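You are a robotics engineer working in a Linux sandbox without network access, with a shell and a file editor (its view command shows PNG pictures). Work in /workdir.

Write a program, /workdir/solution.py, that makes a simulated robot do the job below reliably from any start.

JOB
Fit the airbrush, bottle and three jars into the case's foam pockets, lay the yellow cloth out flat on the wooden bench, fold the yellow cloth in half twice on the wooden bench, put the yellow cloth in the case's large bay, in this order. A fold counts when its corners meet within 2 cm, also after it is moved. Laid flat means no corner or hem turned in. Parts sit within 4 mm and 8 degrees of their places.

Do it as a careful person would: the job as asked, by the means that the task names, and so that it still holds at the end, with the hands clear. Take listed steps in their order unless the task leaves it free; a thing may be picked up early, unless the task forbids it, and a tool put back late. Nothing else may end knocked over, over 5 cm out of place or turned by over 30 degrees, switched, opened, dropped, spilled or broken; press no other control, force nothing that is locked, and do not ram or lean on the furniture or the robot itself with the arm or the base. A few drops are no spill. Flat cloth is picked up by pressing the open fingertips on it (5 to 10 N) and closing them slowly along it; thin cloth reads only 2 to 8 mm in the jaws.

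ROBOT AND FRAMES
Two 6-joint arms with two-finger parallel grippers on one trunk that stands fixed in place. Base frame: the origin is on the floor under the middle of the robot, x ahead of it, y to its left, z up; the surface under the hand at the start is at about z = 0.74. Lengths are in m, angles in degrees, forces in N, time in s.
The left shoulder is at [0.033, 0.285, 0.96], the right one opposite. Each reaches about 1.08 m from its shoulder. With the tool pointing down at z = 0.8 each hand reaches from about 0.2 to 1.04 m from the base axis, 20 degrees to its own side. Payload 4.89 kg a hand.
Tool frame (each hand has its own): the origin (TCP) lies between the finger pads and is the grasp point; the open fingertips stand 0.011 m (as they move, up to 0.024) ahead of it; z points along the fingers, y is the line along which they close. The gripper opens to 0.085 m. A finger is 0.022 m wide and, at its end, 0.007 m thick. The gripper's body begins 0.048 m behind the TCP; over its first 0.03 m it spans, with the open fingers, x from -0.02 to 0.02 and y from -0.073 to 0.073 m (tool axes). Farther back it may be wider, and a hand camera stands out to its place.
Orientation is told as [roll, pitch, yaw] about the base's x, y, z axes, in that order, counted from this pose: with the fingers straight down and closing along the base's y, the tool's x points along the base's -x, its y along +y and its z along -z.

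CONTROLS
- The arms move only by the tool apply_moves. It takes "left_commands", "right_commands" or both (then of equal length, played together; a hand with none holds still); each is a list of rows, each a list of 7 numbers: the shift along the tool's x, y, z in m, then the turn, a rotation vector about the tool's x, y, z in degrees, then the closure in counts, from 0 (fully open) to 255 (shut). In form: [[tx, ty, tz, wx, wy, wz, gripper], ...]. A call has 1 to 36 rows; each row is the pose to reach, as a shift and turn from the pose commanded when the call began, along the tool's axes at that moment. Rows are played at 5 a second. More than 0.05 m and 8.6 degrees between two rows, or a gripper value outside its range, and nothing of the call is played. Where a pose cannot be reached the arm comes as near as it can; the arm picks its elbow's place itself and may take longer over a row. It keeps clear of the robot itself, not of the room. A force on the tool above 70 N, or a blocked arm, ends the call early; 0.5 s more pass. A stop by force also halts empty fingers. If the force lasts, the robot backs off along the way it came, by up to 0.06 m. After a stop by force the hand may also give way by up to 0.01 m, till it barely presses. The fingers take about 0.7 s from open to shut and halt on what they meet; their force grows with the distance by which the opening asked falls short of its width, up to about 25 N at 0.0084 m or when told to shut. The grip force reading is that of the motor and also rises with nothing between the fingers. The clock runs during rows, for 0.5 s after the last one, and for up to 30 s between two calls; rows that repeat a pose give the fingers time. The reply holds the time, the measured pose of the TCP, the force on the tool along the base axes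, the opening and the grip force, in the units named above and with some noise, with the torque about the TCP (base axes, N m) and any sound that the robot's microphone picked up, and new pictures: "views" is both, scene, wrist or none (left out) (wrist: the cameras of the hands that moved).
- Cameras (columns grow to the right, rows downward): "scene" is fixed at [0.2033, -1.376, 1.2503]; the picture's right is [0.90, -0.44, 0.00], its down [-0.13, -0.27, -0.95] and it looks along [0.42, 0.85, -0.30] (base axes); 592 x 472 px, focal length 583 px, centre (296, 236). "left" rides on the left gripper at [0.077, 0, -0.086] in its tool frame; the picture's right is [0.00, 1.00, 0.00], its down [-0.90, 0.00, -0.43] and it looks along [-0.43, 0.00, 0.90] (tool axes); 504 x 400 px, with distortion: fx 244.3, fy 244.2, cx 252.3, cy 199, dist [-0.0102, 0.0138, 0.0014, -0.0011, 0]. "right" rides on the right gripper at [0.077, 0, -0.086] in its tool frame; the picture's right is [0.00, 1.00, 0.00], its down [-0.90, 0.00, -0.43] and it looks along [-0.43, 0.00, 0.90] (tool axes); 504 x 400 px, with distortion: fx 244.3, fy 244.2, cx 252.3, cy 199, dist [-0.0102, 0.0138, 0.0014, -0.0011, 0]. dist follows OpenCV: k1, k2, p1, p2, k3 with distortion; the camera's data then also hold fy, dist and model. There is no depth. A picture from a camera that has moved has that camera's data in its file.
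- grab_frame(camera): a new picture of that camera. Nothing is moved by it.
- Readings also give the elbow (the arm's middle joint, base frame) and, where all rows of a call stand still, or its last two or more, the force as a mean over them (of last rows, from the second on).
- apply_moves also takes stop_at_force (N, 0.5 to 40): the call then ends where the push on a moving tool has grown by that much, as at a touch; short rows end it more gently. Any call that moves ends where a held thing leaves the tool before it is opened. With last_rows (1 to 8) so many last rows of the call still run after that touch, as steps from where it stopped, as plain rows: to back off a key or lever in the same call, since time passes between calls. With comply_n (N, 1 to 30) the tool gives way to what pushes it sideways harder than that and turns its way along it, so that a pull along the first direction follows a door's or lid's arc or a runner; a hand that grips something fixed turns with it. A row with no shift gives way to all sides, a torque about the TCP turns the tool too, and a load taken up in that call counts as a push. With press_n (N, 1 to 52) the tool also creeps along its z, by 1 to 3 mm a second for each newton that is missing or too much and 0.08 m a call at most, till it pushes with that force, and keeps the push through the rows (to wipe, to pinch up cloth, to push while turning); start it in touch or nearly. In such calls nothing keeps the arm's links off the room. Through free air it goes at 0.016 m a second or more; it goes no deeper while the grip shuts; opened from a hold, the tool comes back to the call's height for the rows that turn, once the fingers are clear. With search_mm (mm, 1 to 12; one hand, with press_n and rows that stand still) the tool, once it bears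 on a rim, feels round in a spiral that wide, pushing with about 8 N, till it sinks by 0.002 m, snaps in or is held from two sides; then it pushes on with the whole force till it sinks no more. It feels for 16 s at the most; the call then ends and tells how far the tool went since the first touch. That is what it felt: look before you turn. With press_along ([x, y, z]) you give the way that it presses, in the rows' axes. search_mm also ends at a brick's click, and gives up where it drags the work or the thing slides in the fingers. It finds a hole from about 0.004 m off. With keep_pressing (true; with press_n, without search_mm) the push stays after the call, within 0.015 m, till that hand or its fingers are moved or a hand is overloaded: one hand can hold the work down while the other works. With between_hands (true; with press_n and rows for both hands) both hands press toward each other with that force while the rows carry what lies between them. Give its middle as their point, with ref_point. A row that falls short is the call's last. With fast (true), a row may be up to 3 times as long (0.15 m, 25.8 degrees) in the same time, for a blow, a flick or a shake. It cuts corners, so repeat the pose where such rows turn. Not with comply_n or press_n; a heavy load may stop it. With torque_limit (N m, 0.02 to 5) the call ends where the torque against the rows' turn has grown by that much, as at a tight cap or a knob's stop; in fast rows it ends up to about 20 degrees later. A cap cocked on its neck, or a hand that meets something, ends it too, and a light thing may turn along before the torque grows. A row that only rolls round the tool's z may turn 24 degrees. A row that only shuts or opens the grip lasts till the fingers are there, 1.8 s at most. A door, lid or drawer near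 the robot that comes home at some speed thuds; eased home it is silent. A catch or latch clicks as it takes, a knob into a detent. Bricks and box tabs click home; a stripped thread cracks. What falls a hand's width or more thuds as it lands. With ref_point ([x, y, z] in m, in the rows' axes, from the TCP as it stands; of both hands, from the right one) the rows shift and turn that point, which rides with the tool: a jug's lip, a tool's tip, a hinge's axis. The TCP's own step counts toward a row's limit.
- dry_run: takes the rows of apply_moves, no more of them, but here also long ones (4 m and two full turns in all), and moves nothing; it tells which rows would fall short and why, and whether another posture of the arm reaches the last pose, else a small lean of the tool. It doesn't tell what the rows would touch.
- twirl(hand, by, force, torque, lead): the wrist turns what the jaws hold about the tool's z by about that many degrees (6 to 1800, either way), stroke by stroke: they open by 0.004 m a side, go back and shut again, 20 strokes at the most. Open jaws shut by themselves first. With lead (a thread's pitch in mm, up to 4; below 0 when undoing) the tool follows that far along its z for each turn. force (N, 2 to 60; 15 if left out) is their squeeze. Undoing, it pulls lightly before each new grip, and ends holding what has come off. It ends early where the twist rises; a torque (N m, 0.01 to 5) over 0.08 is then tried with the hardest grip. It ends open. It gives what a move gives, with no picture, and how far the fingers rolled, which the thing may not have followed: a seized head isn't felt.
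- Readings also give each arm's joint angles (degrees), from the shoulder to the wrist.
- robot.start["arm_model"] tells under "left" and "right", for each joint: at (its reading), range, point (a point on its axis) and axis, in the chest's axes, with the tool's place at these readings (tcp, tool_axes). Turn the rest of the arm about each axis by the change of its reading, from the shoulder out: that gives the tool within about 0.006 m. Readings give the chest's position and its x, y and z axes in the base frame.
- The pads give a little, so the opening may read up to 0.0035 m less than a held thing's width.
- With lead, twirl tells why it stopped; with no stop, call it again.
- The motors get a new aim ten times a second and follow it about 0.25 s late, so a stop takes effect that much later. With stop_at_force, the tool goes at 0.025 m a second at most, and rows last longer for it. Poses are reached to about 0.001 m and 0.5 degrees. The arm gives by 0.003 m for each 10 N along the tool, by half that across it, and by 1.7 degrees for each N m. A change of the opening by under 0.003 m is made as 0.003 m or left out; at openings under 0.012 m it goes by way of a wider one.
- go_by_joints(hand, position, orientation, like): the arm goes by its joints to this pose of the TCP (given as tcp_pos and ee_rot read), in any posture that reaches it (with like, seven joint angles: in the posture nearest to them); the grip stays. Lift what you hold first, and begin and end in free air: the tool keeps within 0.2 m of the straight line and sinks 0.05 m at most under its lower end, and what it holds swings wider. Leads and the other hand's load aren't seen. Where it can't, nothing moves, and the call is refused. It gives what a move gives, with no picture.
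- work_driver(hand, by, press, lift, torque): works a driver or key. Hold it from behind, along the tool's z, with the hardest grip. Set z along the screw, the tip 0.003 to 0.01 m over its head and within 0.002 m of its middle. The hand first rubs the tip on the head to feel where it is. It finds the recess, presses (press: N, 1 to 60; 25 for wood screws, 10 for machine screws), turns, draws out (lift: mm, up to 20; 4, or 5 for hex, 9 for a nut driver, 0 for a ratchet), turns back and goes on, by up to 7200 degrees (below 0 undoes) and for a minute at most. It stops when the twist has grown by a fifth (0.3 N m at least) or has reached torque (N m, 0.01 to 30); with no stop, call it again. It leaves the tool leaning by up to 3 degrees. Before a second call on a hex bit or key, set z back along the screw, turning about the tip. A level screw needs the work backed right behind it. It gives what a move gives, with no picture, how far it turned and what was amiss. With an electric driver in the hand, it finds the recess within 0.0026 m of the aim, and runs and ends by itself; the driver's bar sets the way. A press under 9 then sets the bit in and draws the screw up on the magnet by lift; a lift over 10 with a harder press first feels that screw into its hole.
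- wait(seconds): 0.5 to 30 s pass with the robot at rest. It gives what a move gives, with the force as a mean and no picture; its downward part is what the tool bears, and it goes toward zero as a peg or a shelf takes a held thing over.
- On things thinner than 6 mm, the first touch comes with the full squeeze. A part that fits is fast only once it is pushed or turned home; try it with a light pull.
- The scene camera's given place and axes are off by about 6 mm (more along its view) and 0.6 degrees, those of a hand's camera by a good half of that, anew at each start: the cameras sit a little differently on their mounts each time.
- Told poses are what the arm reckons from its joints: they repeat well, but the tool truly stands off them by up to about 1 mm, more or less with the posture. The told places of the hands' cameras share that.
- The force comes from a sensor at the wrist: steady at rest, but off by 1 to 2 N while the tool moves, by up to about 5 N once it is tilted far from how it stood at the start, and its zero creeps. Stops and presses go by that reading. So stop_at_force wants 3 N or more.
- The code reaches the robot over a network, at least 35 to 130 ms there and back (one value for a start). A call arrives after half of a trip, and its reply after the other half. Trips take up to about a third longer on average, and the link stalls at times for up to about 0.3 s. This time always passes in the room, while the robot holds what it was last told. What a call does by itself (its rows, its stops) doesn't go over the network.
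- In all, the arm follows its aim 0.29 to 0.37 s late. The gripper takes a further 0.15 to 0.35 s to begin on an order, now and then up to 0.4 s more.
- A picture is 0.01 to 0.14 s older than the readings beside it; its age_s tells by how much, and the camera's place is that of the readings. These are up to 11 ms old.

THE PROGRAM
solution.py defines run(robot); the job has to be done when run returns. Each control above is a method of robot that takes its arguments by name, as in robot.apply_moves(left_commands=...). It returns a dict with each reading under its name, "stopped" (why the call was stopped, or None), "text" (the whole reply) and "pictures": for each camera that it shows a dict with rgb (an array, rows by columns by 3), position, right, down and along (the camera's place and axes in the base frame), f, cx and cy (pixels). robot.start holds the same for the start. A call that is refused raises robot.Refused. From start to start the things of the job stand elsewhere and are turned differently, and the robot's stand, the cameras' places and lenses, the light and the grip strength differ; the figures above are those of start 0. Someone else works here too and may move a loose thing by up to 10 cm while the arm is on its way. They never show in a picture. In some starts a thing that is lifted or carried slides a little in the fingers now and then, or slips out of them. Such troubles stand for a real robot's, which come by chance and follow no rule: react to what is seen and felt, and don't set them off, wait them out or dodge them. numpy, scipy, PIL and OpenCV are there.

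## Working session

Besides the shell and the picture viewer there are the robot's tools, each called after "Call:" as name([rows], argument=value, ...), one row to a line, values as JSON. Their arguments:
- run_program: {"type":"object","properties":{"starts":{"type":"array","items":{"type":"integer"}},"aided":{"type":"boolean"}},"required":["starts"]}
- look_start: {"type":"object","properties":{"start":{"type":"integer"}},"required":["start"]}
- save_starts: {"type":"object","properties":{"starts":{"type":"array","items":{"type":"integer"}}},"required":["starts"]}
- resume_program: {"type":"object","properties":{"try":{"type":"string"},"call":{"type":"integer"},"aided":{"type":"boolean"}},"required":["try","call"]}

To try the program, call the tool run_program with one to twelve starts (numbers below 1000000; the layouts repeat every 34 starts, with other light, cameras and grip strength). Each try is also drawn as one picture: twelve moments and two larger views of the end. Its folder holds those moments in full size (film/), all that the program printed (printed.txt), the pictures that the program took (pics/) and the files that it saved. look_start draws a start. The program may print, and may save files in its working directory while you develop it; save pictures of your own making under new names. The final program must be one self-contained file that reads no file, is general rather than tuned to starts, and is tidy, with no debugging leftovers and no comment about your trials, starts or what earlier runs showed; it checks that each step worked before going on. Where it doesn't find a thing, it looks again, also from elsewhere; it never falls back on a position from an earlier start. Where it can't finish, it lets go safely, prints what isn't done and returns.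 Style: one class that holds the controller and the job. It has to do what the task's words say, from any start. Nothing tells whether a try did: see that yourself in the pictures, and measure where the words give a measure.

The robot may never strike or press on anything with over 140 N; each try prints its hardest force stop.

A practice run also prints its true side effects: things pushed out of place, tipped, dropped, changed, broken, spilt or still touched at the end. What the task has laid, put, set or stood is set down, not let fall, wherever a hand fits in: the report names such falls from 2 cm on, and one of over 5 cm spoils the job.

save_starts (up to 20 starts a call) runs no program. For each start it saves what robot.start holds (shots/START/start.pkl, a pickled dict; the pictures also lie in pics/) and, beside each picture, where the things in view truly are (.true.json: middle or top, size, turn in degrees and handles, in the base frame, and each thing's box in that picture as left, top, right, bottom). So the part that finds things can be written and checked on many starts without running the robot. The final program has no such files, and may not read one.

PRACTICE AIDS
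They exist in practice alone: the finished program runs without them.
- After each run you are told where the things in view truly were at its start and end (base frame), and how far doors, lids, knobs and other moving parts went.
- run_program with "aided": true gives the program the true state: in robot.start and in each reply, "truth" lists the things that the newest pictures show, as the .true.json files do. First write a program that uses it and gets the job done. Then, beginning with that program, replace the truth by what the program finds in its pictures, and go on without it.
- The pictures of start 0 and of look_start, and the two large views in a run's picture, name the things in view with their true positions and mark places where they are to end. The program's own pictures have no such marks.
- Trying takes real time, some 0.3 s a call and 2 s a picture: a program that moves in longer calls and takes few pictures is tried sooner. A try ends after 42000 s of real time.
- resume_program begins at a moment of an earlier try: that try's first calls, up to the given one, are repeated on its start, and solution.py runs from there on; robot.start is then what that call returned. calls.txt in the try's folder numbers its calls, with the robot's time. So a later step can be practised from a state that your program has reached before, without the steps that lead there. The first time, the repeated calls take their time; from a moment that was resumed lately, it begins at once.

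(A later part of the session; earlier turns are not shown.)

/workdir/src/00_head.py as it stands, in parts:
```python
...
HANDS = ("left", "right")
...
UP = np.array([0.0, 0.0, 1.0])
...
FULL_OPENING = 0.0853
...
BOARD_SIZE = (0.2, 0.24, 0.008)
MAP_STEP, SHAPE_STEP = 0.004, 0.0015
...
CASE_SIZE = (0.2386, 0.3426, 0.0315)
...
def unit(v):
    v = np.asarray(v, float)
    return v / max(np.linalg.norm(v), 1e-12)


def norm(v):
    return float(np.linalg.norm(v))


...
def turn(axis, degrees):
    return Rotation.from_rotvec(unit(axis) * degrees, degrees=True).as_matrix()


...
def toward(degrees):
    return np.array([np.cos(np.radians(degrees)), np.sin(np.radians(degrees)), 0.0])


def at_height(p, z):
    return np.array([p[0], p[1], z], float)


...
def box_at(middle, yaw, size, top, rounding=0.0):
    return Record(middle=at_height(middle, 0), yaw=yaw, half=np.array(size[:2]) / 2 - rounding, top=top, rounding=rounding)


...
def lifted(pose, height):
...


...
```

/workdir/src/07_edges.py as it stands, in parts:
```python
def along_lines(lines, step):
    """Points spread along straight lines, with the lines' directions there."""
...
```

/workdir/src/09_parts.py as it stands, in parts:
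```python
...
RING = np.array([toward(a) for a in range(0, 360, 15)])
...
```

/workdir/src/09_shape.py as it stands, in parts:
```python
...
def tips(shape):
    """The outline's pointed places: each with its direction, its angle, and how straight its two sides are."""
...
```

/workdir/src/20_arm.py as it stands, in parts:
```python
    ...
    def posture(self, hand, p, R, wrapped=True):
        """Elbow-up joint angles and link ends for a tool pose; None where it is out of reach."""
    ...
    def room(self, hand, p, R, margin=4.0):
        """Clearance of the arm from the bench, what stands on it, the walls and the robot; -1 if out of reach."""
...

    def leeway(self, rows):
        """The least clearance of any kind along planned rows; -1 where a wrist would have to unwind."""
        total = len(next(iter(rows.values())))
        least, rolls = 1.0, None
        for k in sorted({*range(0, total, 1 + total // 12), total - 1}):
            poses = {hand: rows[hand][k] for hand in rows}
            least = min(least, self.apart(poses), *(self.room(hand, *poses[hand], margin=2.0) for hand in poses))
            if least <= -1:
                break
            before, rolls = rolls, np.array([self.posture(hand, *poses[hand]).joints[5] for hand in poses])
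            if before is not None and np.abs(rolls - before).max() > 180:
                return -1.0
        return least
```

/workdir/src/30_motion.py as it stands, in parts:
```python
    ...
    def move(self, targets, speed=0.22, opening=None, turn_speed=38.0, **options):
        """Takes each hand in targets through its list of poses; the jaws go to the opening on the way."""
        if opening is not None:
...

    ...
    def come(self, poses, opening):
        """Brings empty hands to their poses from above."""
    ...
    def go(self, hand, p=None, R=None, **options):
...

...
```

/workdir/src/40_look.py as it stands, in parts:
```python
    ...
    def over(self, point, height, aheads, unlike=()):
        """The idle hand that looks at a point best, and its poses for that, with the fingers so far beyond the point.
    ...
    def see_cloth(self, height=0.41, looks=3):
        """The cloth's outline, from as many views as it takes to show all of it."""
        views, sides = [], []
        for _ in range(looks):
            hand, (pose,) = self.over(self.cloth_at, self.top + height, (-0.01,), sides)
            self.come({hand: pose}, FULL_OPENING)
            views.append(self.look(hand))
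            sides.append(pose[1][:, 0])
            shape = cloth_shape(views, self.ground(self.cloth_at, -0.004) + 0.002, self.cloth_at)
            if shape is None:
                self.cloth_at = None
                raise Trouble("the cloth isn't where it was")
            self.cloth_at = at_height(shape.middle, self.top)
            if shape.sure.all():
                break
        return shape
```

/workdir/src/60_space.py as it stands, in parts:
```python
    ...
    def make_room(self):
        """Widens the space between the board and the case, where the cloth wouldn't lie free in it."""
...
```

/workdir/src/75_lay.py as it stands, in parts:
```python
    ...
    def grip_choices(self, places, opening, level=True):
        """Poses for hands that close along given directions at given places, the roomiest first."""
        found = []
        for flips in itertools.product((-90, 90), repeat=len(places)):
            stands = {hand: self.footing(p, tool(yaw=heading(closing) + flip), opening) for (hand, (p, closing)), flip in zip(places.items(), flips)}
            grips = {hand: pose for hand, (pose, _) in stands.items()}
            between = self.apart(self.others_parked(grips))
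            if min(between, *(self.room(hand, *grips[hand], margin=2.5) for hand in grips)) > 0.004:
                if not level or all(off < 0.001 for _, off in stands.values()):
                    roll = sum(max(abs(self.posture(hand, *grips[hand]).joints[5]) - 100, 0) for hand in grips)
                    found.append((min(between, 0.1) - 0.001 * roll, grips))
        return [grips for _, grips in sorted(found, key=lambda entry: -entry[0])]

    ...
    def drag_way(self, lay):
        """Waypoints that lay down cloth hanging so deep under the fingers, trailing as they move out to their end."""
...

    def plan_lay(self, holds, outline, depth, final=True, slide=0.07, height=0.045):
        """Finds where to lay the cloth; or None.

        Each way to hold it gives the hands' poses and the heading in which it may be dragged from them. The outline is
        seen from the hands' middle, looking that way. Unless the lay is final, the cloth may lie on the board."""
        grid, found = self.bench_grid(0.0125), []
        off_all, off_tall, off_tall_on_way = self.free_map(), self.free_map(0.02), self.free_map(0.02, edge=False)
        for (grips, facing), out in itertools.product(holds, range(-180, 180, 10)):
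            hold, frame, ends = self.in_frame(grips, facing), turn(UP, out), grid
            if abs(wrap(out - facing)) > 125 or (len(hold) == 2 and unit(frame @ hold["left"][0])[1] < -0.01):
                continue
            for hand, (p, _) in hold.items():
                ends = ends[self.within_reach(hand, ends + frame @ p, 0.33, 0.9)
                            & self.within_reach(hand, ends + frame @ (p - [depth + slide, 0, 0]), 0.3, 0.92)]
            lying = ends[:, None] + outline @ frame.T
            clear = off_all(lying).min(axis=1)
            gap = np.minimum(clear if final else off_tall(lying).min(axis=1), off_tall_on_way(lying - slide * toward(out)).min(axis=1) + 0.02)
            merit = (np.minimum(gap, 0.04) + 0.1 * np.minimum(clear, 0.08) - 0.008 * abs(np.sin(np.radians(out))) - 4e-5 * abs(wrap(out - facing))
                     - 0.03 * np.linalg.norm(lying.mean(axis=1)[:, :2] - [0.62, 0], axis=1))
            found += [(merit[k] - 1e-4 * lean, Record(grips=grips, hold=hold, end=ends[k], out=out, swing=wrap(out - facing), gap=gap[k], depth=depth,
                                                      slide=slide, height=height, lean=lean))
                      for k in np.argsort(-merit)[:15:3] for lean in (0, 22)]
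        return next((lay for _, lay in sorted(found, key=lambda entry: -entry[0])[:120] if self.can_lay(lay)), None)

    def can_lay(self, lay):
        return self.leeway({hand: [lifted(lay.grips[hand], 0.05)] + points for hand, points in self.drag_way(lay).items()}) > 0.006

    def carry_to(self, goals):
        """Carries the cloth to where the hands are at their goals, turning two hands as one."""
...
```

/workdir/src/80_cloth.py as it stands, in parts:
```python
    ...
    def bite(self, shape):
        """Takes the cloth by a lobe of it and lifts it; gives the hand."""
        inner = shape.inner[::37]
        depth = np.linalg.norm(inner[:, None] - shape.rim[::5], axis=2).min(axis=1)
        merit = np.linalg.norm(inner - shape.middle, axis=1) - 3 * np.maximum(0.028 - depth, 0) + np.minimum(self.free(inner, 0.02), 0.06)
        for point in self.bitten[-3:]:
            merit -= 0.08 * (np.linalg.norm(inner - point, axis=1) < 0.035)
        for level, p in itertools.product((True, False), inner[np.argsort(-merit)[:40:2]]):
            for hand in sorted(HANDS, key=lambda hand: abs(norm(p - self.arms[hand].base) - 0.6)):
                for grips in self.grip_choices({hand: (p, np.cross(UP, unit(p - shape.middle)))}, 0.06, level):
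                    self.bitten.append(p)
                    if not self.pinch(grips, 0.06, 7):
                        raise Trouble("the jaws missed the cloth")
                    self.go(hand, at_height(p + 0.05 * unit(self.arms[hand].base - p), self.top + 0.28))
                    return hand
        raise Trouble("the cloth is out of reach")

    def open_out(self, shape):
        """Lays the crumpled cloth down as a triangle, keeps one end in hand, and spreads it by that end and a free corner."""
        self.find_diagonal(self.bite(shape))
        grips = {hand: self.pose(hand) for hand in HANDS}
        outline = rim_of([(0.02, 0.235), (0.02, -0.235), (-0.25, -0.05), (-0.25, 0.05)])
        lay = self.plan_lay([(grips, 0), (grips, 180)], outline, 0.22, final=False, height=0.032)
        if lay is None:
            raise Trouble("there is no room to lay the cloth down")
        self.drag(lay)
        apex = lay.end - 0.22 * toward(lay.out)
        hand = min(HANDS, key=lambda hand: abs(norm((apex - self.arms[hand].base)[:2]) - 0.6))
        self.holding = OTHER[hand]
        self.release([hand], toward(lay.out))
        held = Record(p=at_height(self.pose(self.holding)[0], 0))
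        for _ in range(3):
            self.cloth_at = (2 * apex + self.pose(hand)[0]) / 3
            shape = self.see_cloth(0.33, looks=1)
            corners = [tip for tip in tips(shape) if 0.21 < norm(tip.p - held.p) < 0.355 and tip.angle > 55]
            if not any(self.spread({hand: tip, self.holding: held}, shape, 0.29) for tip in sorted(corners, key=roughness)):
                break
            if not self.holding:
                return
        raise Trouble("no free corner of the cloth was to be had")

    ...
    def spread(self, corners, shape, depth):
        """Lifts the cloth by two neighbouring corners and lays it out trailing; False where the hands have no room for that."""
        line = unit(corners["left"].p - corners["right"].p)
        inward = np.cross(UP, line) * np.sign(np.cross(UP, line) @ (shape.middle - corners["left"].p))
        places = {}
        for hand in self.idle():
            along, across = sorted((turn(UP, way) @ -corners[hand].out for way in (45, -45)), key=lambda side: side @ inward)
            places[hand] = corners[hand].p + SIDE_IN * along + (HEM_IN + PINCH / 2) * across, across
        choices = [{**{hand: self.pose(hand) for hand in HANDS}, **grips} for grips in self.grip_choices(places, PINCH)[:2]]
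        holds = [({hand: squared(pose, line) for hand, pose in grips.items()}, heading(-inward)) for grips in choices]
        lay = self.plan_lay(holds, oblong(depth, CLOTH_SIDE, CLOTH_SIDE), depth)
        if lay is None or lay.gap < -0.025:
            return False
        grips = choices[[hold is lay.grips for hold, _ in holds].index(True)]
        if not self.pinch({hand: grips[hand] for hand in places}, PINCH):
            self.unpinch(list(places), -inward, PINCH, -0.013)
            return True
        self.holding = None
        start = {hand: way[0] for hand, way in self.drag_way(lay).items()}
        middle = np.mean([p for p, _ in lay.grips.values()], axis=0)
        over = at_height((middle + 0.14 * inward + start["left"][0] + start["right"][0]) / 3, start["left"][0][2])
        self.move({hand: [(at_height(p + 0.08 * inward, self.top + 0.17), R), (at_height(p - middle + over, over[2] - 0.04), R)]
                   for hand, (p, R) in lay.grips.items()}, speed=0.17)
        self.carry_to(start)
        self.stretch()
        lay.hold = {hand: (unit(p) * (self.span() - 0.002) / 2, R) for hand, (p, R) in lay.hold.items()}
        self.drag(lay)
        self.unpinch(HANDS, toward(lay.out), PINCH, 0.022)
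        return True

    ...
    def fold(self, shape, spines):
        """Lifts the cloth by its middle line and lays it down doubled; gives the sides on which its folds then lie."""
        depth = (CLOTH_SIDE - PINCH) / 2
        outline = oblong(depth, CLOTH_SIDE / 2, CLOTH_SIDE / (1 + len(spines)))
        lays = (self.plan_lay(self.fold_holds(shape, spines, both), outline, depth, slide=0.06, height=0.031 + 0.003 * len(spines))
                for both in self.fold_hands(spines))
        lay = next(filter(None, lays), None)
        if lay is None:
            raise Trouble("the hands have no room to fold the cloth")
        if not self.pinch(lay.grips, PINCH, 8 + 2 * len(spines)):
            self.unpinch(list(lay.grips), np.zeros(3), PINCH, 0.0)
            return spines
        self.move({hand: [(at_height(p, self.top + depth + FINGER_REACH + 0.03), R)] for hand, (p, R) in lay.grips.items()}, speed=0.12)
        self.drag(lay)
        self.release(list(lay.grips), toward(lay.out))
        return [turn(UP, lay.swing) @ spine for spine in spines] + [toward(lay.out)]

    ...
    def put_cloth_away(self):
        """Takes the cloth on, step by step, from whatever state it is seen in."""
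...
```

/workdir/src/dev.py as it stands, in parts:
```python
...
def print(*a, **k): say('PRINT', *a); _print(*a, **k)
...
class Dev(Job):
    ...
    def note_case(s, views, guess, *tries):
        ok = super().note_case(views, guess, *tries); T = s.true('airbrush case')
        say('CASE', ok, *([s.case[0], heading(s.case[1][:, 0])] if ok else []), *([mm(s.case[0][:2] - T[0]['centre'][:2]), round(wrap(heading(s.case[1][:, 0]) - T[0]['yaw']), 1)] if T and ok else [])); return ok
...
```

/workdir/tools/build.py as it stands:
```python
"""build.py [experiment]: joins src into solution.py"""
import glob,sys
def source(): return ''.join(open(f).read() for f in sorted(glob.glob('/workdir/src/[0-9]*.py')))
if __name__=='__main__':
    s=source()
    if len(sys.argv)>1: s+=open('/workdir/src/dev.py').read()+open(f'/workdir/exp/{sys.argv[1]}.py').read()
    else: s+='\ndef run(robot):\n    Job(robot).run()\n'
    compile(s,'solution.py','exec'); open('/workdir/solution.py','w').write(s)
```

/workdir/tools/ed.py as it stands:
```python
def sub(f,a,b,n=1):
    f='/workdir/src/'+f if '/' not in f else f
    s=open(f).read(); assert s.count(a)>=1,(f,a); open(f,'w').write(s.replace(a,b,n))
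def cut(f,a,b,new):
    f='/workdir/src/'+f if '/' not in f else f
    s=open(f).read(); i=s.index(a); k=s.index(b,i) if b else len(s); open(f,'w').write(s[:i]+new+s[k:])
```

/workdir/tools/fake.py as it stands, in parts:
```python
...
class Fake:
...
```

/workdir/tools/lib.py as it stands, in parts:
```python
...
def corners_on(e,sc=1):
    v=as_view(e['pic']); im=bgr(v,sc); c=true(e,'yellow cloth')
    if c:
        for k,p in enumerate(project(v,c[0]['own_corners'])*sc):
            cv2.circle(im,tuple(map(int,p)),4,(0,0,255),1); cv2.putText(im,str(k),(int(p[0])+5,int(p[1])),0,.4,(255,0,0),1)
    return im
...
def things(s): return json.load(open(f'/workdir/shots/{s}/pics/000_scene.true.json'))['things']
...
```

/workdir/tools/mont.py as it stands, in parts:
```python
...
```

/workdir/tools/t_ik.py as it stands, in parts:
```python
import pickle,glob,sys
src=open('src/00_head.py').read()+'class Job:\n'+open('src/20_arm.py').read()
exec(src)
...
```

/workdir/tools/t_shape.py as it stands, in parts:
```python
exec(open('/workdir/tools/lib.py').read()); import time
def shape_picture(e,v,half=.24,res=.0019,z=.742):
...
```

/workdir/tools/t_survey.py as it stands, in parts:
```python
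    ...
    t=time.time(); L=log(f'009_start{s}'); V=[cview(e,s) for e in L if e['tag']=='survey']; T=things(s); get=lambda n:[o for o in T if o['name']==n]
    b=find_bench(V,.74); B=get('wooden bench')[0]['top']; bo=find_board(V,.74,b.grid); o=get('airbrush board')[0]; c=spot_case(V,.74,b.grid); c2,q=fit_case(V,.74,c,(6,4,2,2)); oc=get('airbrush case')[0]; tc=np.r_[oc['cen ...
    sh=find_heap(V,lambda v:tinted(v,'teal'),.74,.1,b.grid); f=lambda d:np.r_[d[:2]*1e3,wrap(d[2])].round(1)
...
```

```bash
cd /workdir; cat > /tmp/e.py <<'E'
exec(open('/workdir/tools/ed.py').read())
sub('40_look.py','''            if shape is None:
                self.cloth_at = None''','''            if shape is None or shape.sure.mean() < 0.1:
                self.cloth_at = None''')
E
python3 /tmp/e.py
cat > tools/dry2.py <<'E'
"""Plans the whole cloth job on a kinematic stand-in with made-up cloth shapes."""
exec(open('/workdir/tools/lib.py').read()); from fake import Fake; import time,traceback
def poly_shape(C):
    C=np.array(C)*[1,1,0]; rim=along_lines(np.stack([C,np.roll(C,-1,0)],1),.0016)[0]
    g=np.stack(np.mgrid[0:1.3:SHAPE_STEP,-.7:.7:SHAPE_STEP,0:1],-1)[:,:,0]; m=np.zeros(g.shape[:2],np.uint8)
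    cv2.fillPoly(m,[np.int32((C[:,:2]+[0,.7])/SHAPE_STEP)[:,::-1]],1); m=m>0
    return Record(rim=rim,sure=np.ones(len(rim),bool),inner=g[m],middle=g[m].mean(0),area=m.sum()*SHAPE_STEP**2)
def rect_at(mid,yaw,l,w): return mid+np.array([(1,1,0),(-1,1,0),(-1,-1,0),(1,-1,0)])*[l/2,w/2,0]@turn(UP,yaw).T
hanging_tip=lambda v,r:Record(length=.41,grip=np.array([-.07,-.01,.388]),along=toward(85),miss=0)
class Dry(Job):
    def __init__(s,n):
        super().__init__(Fake(n)); T=things(n); get=lambda k:[o for o in T if o['name']==k][0]; b=get('wooden bench')['top']
        s.bench=Record(near=b[0]-.395,far=b[0]+.395,left=b[1]+.595,right=b[1]-.595); o=get('airbrush case')
        s.case=at_height(o['centre'],.74),turn(UP,o['yaw']); s.boxes['case']=box_at(o['centre'],o['yaw'],CASE_SIZE,.7715)
        o=get('airbrush board'); s.boxes['board']=box_at(o['centre'],o['yaw'],BOARD_SIZE,.748); s.boxes['shirt']=box_at([b[0]+.11,b[1]+.387],0,[.25,.26],.81,.1)
        s.homes={k:x.middle for k,x in s.boxes.items()}; s.packed=set(range(5)); s.cloth_at=at_height(get('yellow cloth')['centre'],.74)
        s.C=s.cloth_at+.08*RING; s.out=[]; s.n=0; s.bad=[]; s.state=0
    def survey(s): pass
    def look(s,c): return Record(origin=np.zeros(3),axes=np.eye(3))
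    def see_cloth(s,*a,**k):
        hand,(pose,)=s.over(s.cloth_at,s.top+(a[0] if a else .41),(-.01,)); s.come({hand:pose},FULL_OPENING); return poly_shape(s.C)
    def push(s,name,away): m=s.boxes[name].middle; super().push(name,away); s.out.append(f'push {name} {norm(s.boxes[name].middle-m):.3f}')
    def drag(s,lay):
        super().drag(lay); f=sys._getframe(1).f_code.co_name; o=toward(lay.out); a=toward(lay.out+90); back=lay.end-lay.depth*o
        s.out.append(f"{f[:4]}{len(lay.hold)}:{lay.out:.0f}/{lay.swing:.0f}{'L'*(lay.lean>0)} {1000*getattr(lay,'gap',0):.0f}")
        if f=='open_out': s.C=[lay.end+.233*a,lay.end-.233*a,lay.end-.233*o]
        if f=='spread':
            s.n+=1; s.C=rect_at(back+.165*o,lay.out,.33,.33)
            if s.n<3: k=(2,0)[s.n-1]; C=s.C; s.C=[c for i in range(4) for c in ([C[i]] if i!=k else [C[i]+.06*unit(C[i-1]-C[i]),C[i]+.06*unit(C[(i+1)%4]-C[i])])]
        if f=='fold': s.state+=1; s.C=rect_at(back+.0825*o,lay.out,.165,.33/s.state)
        if f=='stow': s.C=rect_at(back+.0825*o,lay.out,.165,.165)
    def play(s,poses,closures=None,**o):
        lee=s.leeway(poses)
        if lee<.003: s.bad.append(([sys._getframe(k).f_code.co_name for k in(2,3,4)],round(lee,3)))
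        return super().play(poses,closures,**o)
for n in map(int,sys.argv[1:]):
    j=Dry(n); t=time.process_time()
    try: j.make_room(); j.put_cloth_away()
    except Exception: print(traceback.format_exc()[-500:])
    print(n,round(j.reading['clock']),'cpu',round(time.process_time()-t),' | '.join(j.out)[:260],str(j.bad)[:300])
E
(python3 tools/dry2.py 0 1 2 3 4 5 6 7 8 9 10 11 > /tmp/d1.txt 2>&1 &) ; timeout 550 python3 tools/dry2.py 12 13 14 15 16 17 18 19 20 21 22 23 > /tmp/d2.txt 2>&1; sleep 5; cat /tmp/d1.txt /tmp/d2.txt | uniq -c | cut -c1-520
```

```text
      1 0 280 cpu 16 open2:10/10 41 | spre2:-180/-62L 20 | spre2:-180/0L 20 | spre2:-10/-10 39 | fold2:-180/10 43 | fold1:-180/90 89 | stow1:159/-21 0 [(['spread', '<genexpr>', 'open_out'], -1.0), (['carry_to', 'spread', '<genexpr>'], -1.0), (['spread', '<genexpr>', 'lay_again'], -1.0), (['rise', 'unpinch', 'spread'], -1.0), (['hurry', 'travel', 'come'], -1.0)]
      1 1 312 cpu 16 push board 0.038 | push case 0.038 | open2:150/-30 40 | spre2:-80/2L 25 | spre2:10/-0 21 | spre2:-180/-10L 16 | fold2:-90/0 77 | fold2:-180/0 79 | stow1:185/5 0 [(['shift', 'push', 'push'], -0.008), (['shift', 'push', 'push'], -0.008), (['rise', 'push', 'push'], -0.006), (['take_tip', 'find_diagonal', 'open_out'], -1.0), (['spread', '<genexpr>', 'lay_again'], -0.007)]
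      1 2 280 cpu 16 open2:0/0 62 | spre2:-180/-52 16 | spre2:-180/0 15 | spre2:-10/-10 44 | fold2:0/10 40 | fold1:-180/90 87 | stow1:-176/4 0 [(['find_tip', 'find_diagonal', 'open_out'], -1.0), (['take_tip', 'find_diagonal', 'open_out'], 0.002), (['spread', '<genexpr>', 'open_out'], -1.0), (['carry_to', 'spread', '<genexpr>'], -1.0), (['spread', '<genexpr>', 'lay_again'], -1.0), (['rise', 'unpinch', 'spread'], -1.0), (['hurry', 'travel', 
      1 3 278 cpu 17 open2:0/0 53 | spre2:-180/-52L 4 | spre2:170/-10L 8 | spre2:-20/-10 41 | fold2:0/20 49 | fold1:0/-90 81 | stow1:-14/-14 0 [(['spread', '<genexpr>', 'open_out'], -1.0), (['carry_to', 'spread', '<genexpr>'], -1.0)]
      1 4 279 cpu 16 open2:0/0 42 | spre2:-180/-52L 35 | spre2:-180/0L 34 | spre2:0/0 40 | fold2:0/0 40 | fold1:-180/90 82 | stow1:176/-4 0 [(['spread', '<genexpr>', 'open_out'], -1.0), (['carry_to', 'spread', '<genexpr>'], -1.0), (['rise', 'unpinch', 'spread'], -1.0), (['rise', 'release', 'fold'], -1.0)]
      1 5 314 cpu 16 push board 0.038 | push case 0.038 | open2:-180/0 42 | spre2:-10/42 21 | spre2:-10/-0 22 | spre2:170/-0L 12 | fold2:0/10 37 | fold1:0/-90 80 | stow1:25/25 0 []
      1 6 283 cpu 16 open2:10/10 44 | spre2:-180/-62L 48 | spre2:-180/0L 39 | spre2:0/0 48 | fold2:0/0 49 | fold1:-180/90 84 | stow1:177/-3 0 [(['spread', '<genexpr>', 'open_out'], -1.0), (['carry_to', 'spread', '<genexpr>'], -1.0)]
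      1 7 296 cpu 15 push board 0.038 | open2:0/0 45 | spre2:-180/-52L 21 | spre2:-180/0L 12 | spre2:0/0 23 | fold2:90/0 45 | fold2:-180/0 82 | stow1:175/-5 0 [(['open_out', 'put_cloth_away', '<module>'], 0.002), (['spread', '<genexpr>', 'open_out'], -1.0), (['carry_to', 'spread', '<genexpr>'], -1.0)]
      1 8 309 cpu 18 push board 0.038 | push case 0.038 | open2:0/0 41 | spre2:-180/-52 -3 | spre2:-10/80 15 | spre2:150/-20L 4 | fold2:-180/30 82 | fold1:0/-90 41 | stow1:11/11 0 [(['shift', 'push', 'push'], -0.008), (['shift', 'push', 'push'], -0.008), (['rise', 'push', 'push'], -0.006), (['find_tip', 'find_diagonal', 'open_out'], -1.0), (['spread', '<genexpr>', 'open_out'], -1.0), (['carry_to', 'spread', '<genexpr>'], -1.0)]
      1 9 385 cpu 22 push board 0.038 | push case 0.038 | open2:-10/-10 41 | spre2:-180/-42L 15 | spre2:-180/0L 15 | open2:-10/-10 41 | spre2:-180/-42L 15 | fold2:0/0 39 | fold1:-180/90 84 | stow1:179/-1 0 [(['shift', 'push', 'push'], -0.008), (['shift', 'push', 'push'], -0.008), (['rise', 'push', 'push'], -0.006), (['rise', 'release', 'open_out'], -1.0), (['spread', '<genexpr>', 'open_out'], -1.0), (['carry_to', 'spread', '<genexpr>'], -1.0), (['rise', 'release', 'open_out'], -1.0), (['spread', '<gen
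      1 10 296 cpu 16 push board 0.038 | open2:10/10 41 | spre2:-180/-62L 25 | spre2:-180/-0L 27 | spre2:-10/-10 36 | fold2:0/10 40 | fold1:-180/90 82 | stow1:168/-12 0 [(['open_out', 'put_cloth_away', '<module>'], -0.004), (['spread', '<genexpr>', 'open_out'], -1.0), (['carry_to', 'spread', '<genexpr>'], -1.0), (['rise', 'unpinch', 'spread'], -1.0)]
      1 11 295 cpu 17 push board 0.038 | open2:0/0 45 | spre2:160/32L 9 | spre2:-170/30 12 | spre2:-30/-40 21 | fold2:0/30 47 | fold1:0/-90 80 | stow1:15/15 0 [(['take_tip', 'find_diagonal', 'open_out'], -1.0), (['rise', 'release', 'open_out'], -1.0), (['spread', '<genexpr>', 'open_out'], -1.0), (['carry_to', 'spread', '<genexpr>'], -1.0)]
      1 12 275 cpu 16 open2:0/0 41 | spre2:-180/-52L 48 | spre2:-180/0L 51 | spre2:0/0 51 | fold2:-180/0 56 | fold1:-180/90 87 | stow1:-158/22 0 [(['spread', '<genexpr>', 'open_out'], -1.0), (['carry_to', 'spread', '<genexpr>'], -1.0)]
      1 13 282 cpu 17 open2:0/0 55 | spre2:-180/-52L 58 | spre2:-180/0L 58 | spre2:0/0 70 | fold2:0/0 78 | fold1:0/-90 81 | stow1:74/74 0 [(['spread', '<genexpr>', 'open_out'], -1.0), (['carry_to', 'spread', '<genexpr>'], -1.0), (['rise', 'unpinch', 'spread'], -1.0)]
      1 14 294 cpu 17 push board 0.038 | open2:-10/-10 47 | spre2:-180/-42 16 | spre2:-180/0 17 | spre2:0/0 17 | fold2:0/0 41 | fold1:-180/90 81 | stow1:-161/19 0 [(['take_tip', 'find_diagonal', 'open_out'], 0.0), (['rise', 'release', 'open_out'], -1.0), (['hurry', 'travel', 'come'], -1.0), (['spread', '<genexpr>', 'open_out'], -1.0), (['carry_to', 'spread', '<genexpr>'], -1.0)]
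      1 15 282 cpu 17 open2:0/0 58 | spre2:-180/-52 43 | spre2:-180/0L 44 | spre2:0/0 43 | fold2:0/0 41 | fold1:-180/90 77 | stow1:93/-87 0 [(['take_tip', 'find_diagonal', 'open_out'], -0.0), (['spread', '<genexpr>', 'open_out'], -1.0), (['carry_to', 'spread', '<genexpr>'], -1.0)]
      1 16 294 cpu 15 push board 0.038 | open2:10/10 42 | spre2:-180/-62L 21 | spre2:-180/0L 20 | spre2:0/0 22 | fold2:-90/0 84 | fold2:-180/0 80 | stow1:177/-3 0 [(['open_out', 'put_cloth_away', '<module>'], 0.003), (['spread', '<genexpr>', 'open_out'], -1.0), (['carry_to', 'spread', '<genexpr>'], -1.0)]
      1 17 281 cpu 17 open2:-10/-10 57 | spre2:-180/-42 27 | spre2:-180/0 27 | spre2:0/0 28 | fold2:0/0 42 | fold1:-180/90 86 | stow1:-165/15 0 [(['take_tip', 'find_diagonal', 'open_out'], -1.0), (['rise', 'release', 'open_out'], -1.0), (['spread', '<genexpr>', 'open_out'], -1.0), (['carry_to', 'spread', '<genexpr>'], -1.0), (['rise', 'release', 'fold'], -1.0)]
      1 18 298 cpu 16 push board 0.038 | open2:10/10 40 | spre2:-180/-62L 12 | spre2:-180/0L 12 | spre2:-20/-20 33 | fold2:-10/10 40 | fold1:0/-80 80 | stow1:8/8 0 [(['take_tip', 'find_diagonal', 'open_out'], -1.0), (['open_out', 'put_cloth_away', '<module>'], -0.005), (['spread', '<genexpr>', 'open_out'], -1.0), (['carry_to', 'spread', '<genexpr>'], -1.0), (['rise', 'unpinch', 'spread'], -1.0), (['hurry', 'travel', 'come'], -1.0)]
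      1 19 279 cpu 16 open2:0/0 37 | spre2:-180/52 27 | spre2:-180/0 27 | spre2:0/0 28 | fold2:-90/0 78 | fold2:-180/0 86 | stow1:173/-7 0 [(['rise', 'release', 'open_out'], -1.0), (['spread', '<genexpr>', 'open_out'], -1.0), (['carry_to', 'spread', '<genexpr>'], -1.0)]
      1 20 376 cpu 23 push board 0.038 | open2:-180/0 42 | spre2:0/52 18 | open2:-180/0 42 | spre2:0/52 18 | spre2:-180/0L 18 | fold2:-90/0 74 | fold2:-180/0 80 | stow1:-167/13 0 []
      1 21 319 cpu 17 push board 0.038 | push case 0.038 | open2:-10/-10 62 | spre2:160/-62L 7 | spre2:160/-0L 5 | spre2:-20/0 9 | fold2:0/20 41 | fold1:0/-90 41 | stow1:10/10 0 [(['shift', 'push', 'push'], -0.008), (['shift', 'push', 'push'], -0.007), (['rise', 'push', 'push'], -0.006), (['spread', '<genexpr>', 'open_out'], -1.0), (['carry_to', 'spread', '<genexpr>'], -1.0)]
      1 22 285 cpu 17 open2:0/0 57 | spre2:170/-62L 29 | spre2:170/0L 32 | spre2:0/10 40 | fold2:0/0 44 | fold1:0/-90 81 | stow1:351/-9 0 [(['take_tip', 'find_diagonal', 'open_out'], -1.0), (['spread', '<genexpr>', 'open_out'], -1.0), (['carry_to', 'spread', '<genexpr>'], -1.0), (['rise', 'unpinch', 'spread'], -1.0)]
      1 23 293 cpu 15 push board 0.038 | open2:0/0 37 | spre2:-180/-52L 23 | spre2:-180/0 21 | spre2:-10/-10 27 | fold2:90/-80 44 | fold2:-180/0 80 | stow1:178/-2 0 [(['rise', 'release', 'open_out'], -1.0), (['hurry', 'travel', 'come'], -1.0), (['spread', '<genexpr>', 'open_out'], -1.0), (['carry_to', 'spread', '<genexpr>'], -1.0), (['rise', 'unpinch', 'spread'], -1.0), (['hurry', 'travel', 'come'], -1.0)]
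```

```bash
cd /workdir; cat > /tmp/e.py <<'E'
exec(open('/workdir/tools/ed.py').read())
sub('20_arm.py','''    def leeway(self''','''    def within_arms(self, poses):
        """The poses, shifted toward the robot or away from it by as little as it takes to give the arms room."""
        tries = ({hand: (p + [shift, 0, 0], R) for hand, (p, R) in poses.items()} for shift in sorted(np.arange(-0.2, 0.1, 0.02), key=abs))
        return next((moved for moved in tries if min(self.room(hand, *moved[hand]) for hand in moved) > 0.005), poses)

    def leeway(self''')
cut('80_cloth.py','        middle = np.mean([p for p, _ in lay.grips','        self.carry_to(start)','''        onward = ((start["left"][0] + start["right"][0] - grips["left"][0] - grips["right"][0]) / 2 + 0.14 * inward) / 2
        steps = [self.within_arms({hand: (at_height(p + shift, self.top + z), R) for hand, (p, R) in lay.grips.items()})
                 for shift, z in ((0.08 * inward, 0.17), (onward, depth + 0.03))]
        self.move({hand: [step[hand] for step in steps] for hand in HANDS}, speed=0.17)
''')
sub('80_cloth.py','''                    self.go(hand, at_height(p + 0.05 * unit(self.arms[hand].base - p), self.top + 0.28))
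''','''                    self.move({hand: [self.within_arms({hand: lifted(grips[hand], 0.26)})[hand]]})
''')
sub('75_lay.py','''            if min(between, *(self.room(hand, *grips[hand], margin=2.5) for hand in grips)) > 0.004:''','''            if min(between, *(self.room(hand, *lifted(grips[hand], z), margin=2.0) for hand in grips for z in (0, 0.13))) > 0.004:''')
sub('75_lay.py','''        return self.leeway({hand: [lifted(lay.grips[hand], 0.05)] + points for hand, points in self.drag_way(lay).items()}) > 0.006''',
'''        return self.leeway({hand: [lifted(lay.grips[hand], 0.03), *points, lifted((points[-1][0] + 0.045 * toward(lay.out), points[-1][1]), 0.12)]
                            for hand, points in self.drag_way(lay).items()}) > 0.006''')
sub('75_lay.py','ends + frame @ p, 0.33, 0.9)','ends + frame @ (p + [0.045, 0, 0]), 0.31, 0.9)')
sub('75_lay.py','slide=0.07, height=0.045):','slide=0.07, height=0.045, course=0):')
sub('75_lay.py','- 0.008 * abs(np.sin(np.radians(out)))','- (0.008 + course / 3000) * abs(np.sin(np.radians(out - course)))')
sub('80_cloth.py','''slide=0.06, height=0.031 + 0.003 * len(spines))''','''slide=0.06, height=0.031 + 0.003 * len(spines),
                              course=0 if spines else 90)''')
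E
python3 /tmp/e.py; cat > /tmp/b.py <<'E'
src=open('/workdir/tools/dry2.py').read().split('for n in map')[0]; exec(src)
class D2(Dry):
    def spread(s,corners,shape,depth):
        r=super().spread(corners,shape,depth); print('  spread',r,{h:c.p.round(2) for h,c in corners.items()}); return r
    def grip_choices(s,*a,**k):
        r=super().grip_choices(*a,**k)
        if not r: print('   no grips',{h:p[0].round(2) for h,p in a[0].items()})
        return r
    def lay_again(s,shape,iron):
        print('tips',[(t.p.round(2)[:2],round(t.angle)) for t in tips(shape)]); return super().lay_again(shape,iron)
    def play(s,poses,closures=None,**o):
        if s.leeway(poses)<-.5:
            print('BAD',[sys._getframe(k).f_code.co_name for k in(2,3)],[(h,[(k,None if s.posture(h,*r) is None else s.posture(h,*r).joints.round()) for k,r in enumerate(poses[h]) if s.room(h,*r,margin=2)<-.5][:2]) for h in poses])
        return super().play(poses,closures,**o)
for n in (1,9,20,11):
    j=D2(n); j.make_room(); j.put_cloth_away(); print(n,j.out)
E
python3 /tmp/b.py 2>&1 | sed 's/array//g' | cut -c1-330
```

```text
BAD ['take_tip', 'find_diagonal'] [('right', []), ('left', [(1, ([-19.,  11., 164., 214.,  39., -45.]))])]
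  spread True {'left': ([0.74, 0.11, 0.  ]), 'right': ([0.45, 0.06, 0.  ])}
tips [(([0.77, 0.05]), 90), (([0.71, 0.38]), 90), (([ 0.44, -0.01]), 90)]
  spread True {'left': ([0.71, 0.38, 0.  ]), 'right': ([0.77, 0.05, 0.  ])}
tips [(([0.41, 0.33]), 90), (([0.46, 0.  ]), 90), (([0.79, 0.06]), 90)]
  spread True {'left': ([0.41, 0.33, 0.  ]), 'right': ([0.46, 0.  , 0.  ])}
   no grips {'left': ([0.46, 0.17, 0.  ]), 'right': ([0.75, 0.18, 0.  ])}
1 ['push board 0.038', 'push case 0.038', 'open2:150/-30 40', 'spre2:-80/2L 25', 'spre2:10/-0 21', 'spre2:-180/-10L 16', 'fold2:-90/0 77', 'fold2:-180/0 79', 'stow1:185/5 0']
  spread True {'left': ([0.69, 0.13, 0.  ]), 'right': ([0.4 , 0.09, 0.  ])}
tips [(([0.92, 0.28]), 90), (([0.61, 0.39]), 90), (([ 0.81, -0.03]), 90)]
  spread True {'left': ([0.92, 0.28, 0.  ]), 'right': ([ 0.81, -0.03,  0.  ])}
tips [(([0.6 , 0.36]), 90), (([0.54, 0.03]), 90), (([ 0.87, -0.02]), 90)]
  spread True {'left': ([0.6 , 0.36, 0.  ]), 'right': ([0.54, 0.03, 0.  ])}
9 ['push board 0.038', 'push case 0.038', 'open2:150/-30 46', 'spre2:-20/62 16', 'spre2:-10/10 15', 'spre2:-180/10L 15', 'fold2:90/0 46', 'fold2:-180/0 84', 'stow1:179/-1 0']
  spread True {'left': ([0.75, 0.14, 0.  ]), 'right': ([ 0.51, -0.05,  0.  ])}
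tips [(([0.84, 0.25]), 90), (([0.51, 0.25]), 90), (([ 0.84, -0.08]), 90), (([0.84, 0.25]), 90)]
  spread True {'left': ([0.84, 0.25, 0.  ]), 'right': ([ 0.84, -0.08,  0.  ])}
tips [(([0.5 , 0.25]), 90), (([ 0.5 , -0.08]), 90), (([ 0.84, -0.08]), 90)]
  spread True {'left': ([0.5 , 0.25, 0.  ]), 'right': ([ 0.5 , -0.08,  0.  ])}
20 ['push board 0.038', 'open2:-180/0 42', 'spre2:0/52 18', 'spre2:0/0 18', 'spre2:-180/0L 18', 'fold2:-90/0 63', 'fold2:-180/0 80', 'stow1:-167/13 0']
BAD ['take_tip', 'find_diagonal'] [('right', []), ('left', [(1, ([-14.,  11., 164., 214.,  40., -44.]))])]
  spread True {'left': ([0.59, 0.08, 0.  ]), 'right': ([ 0.75, -0.17,  0.  ])}
tips [(([ 0.36, -0.09]), 90), (([ 0.69, -0.04]), 90), (([0.31, 0.23]), 90), (([ 0.36, -0.09]), 90)]
  spread True {'left': ([0.31, 0.23, 0.  ]), 'right': ([ 0.36, -0.09,  0.  ])}
tips [(([ 0.69, -0.04]), 90), (([0.64, 0.28]), 90), (([0.31, 0.23]), 90)]
  spread True {'left': ([0.64, 0.28, 0.  ]), 'right': ([ 0.69, -0.04,  0.  ])}
11 ['push board 0.038', 'open2:-20/-20 34', 'spre2:-170/-22 6', 'spre2:-170/0 12', 'spre2:-30/-40 21', 'fold2:90/30 43', 'fold2:0/0 80', 'stow1:15/15 0']
```

```bash
cd /workdir; ls; wc -l src/*.py exp/*.py tools/*; ls runs | tail -30
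```

```text
exp
pics
runs
shots
solution.py
src
start0
tools
v
   140 src/00_head.py
    41 src/05_camera.py
   105 src/06_colour.py
    81 src/07_edges.py
   109 src/08_things.py
   222 src/09_parts.py
   119 src/09_shape.py
    24 src/10_class.py
    98 src/20_arm.py
   157 src/30_motion.py
   109 src/40_look.py
   319 src/50_pack.py
    61 src/60_space.py
   120 src/70_air.py
   123 src/75_lay.py
   195 src/80_cloth.py
    83 src/dev.py
    37 exp/c1.py
    63 exp/c2.py
    35 exp/c3.py
    56 exp/c4.py
    61 exp/c5.py
    59 exp/common.py
    26 exp/d1.py
     2 exp/p1.py
     8 tools/build.py
    10 tools/dry.py
    40 tools/dry2.py
     6 tools/ed.py
    23 tools/fake.py
    74 tools/lib.py
    16 tools/mont.py
    11 tools/sheet.py
     3 tools/show.sh
    27 tools/t_cal.py
    53 tools/t_case.py
    17 tools/t_close.py
    63 tools/t_fing.py
    12 tools/t_ik.py
    24 tools/t_insp.py
    10 tools/t_plan.py
    18 tools/t_shape.py
    27 tools/t_space.py
    13 tools/t_survey.py
    29 tools/t_wall.py
  2929 total
008_start12
008_start148
008_start38
008_start46
008_start6
008_start80
009_start0
009_start1
009_start10
009_start11
009_start2
009_start3
009_start4
009_start5
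009_start6
009_start7
009_start8
009_start9
010_start0
010_start1
010_start2
010_start3
010_start5
010_start7
011_start0
011_start1
011_start13
011_start17
011_start2
011_start8
```

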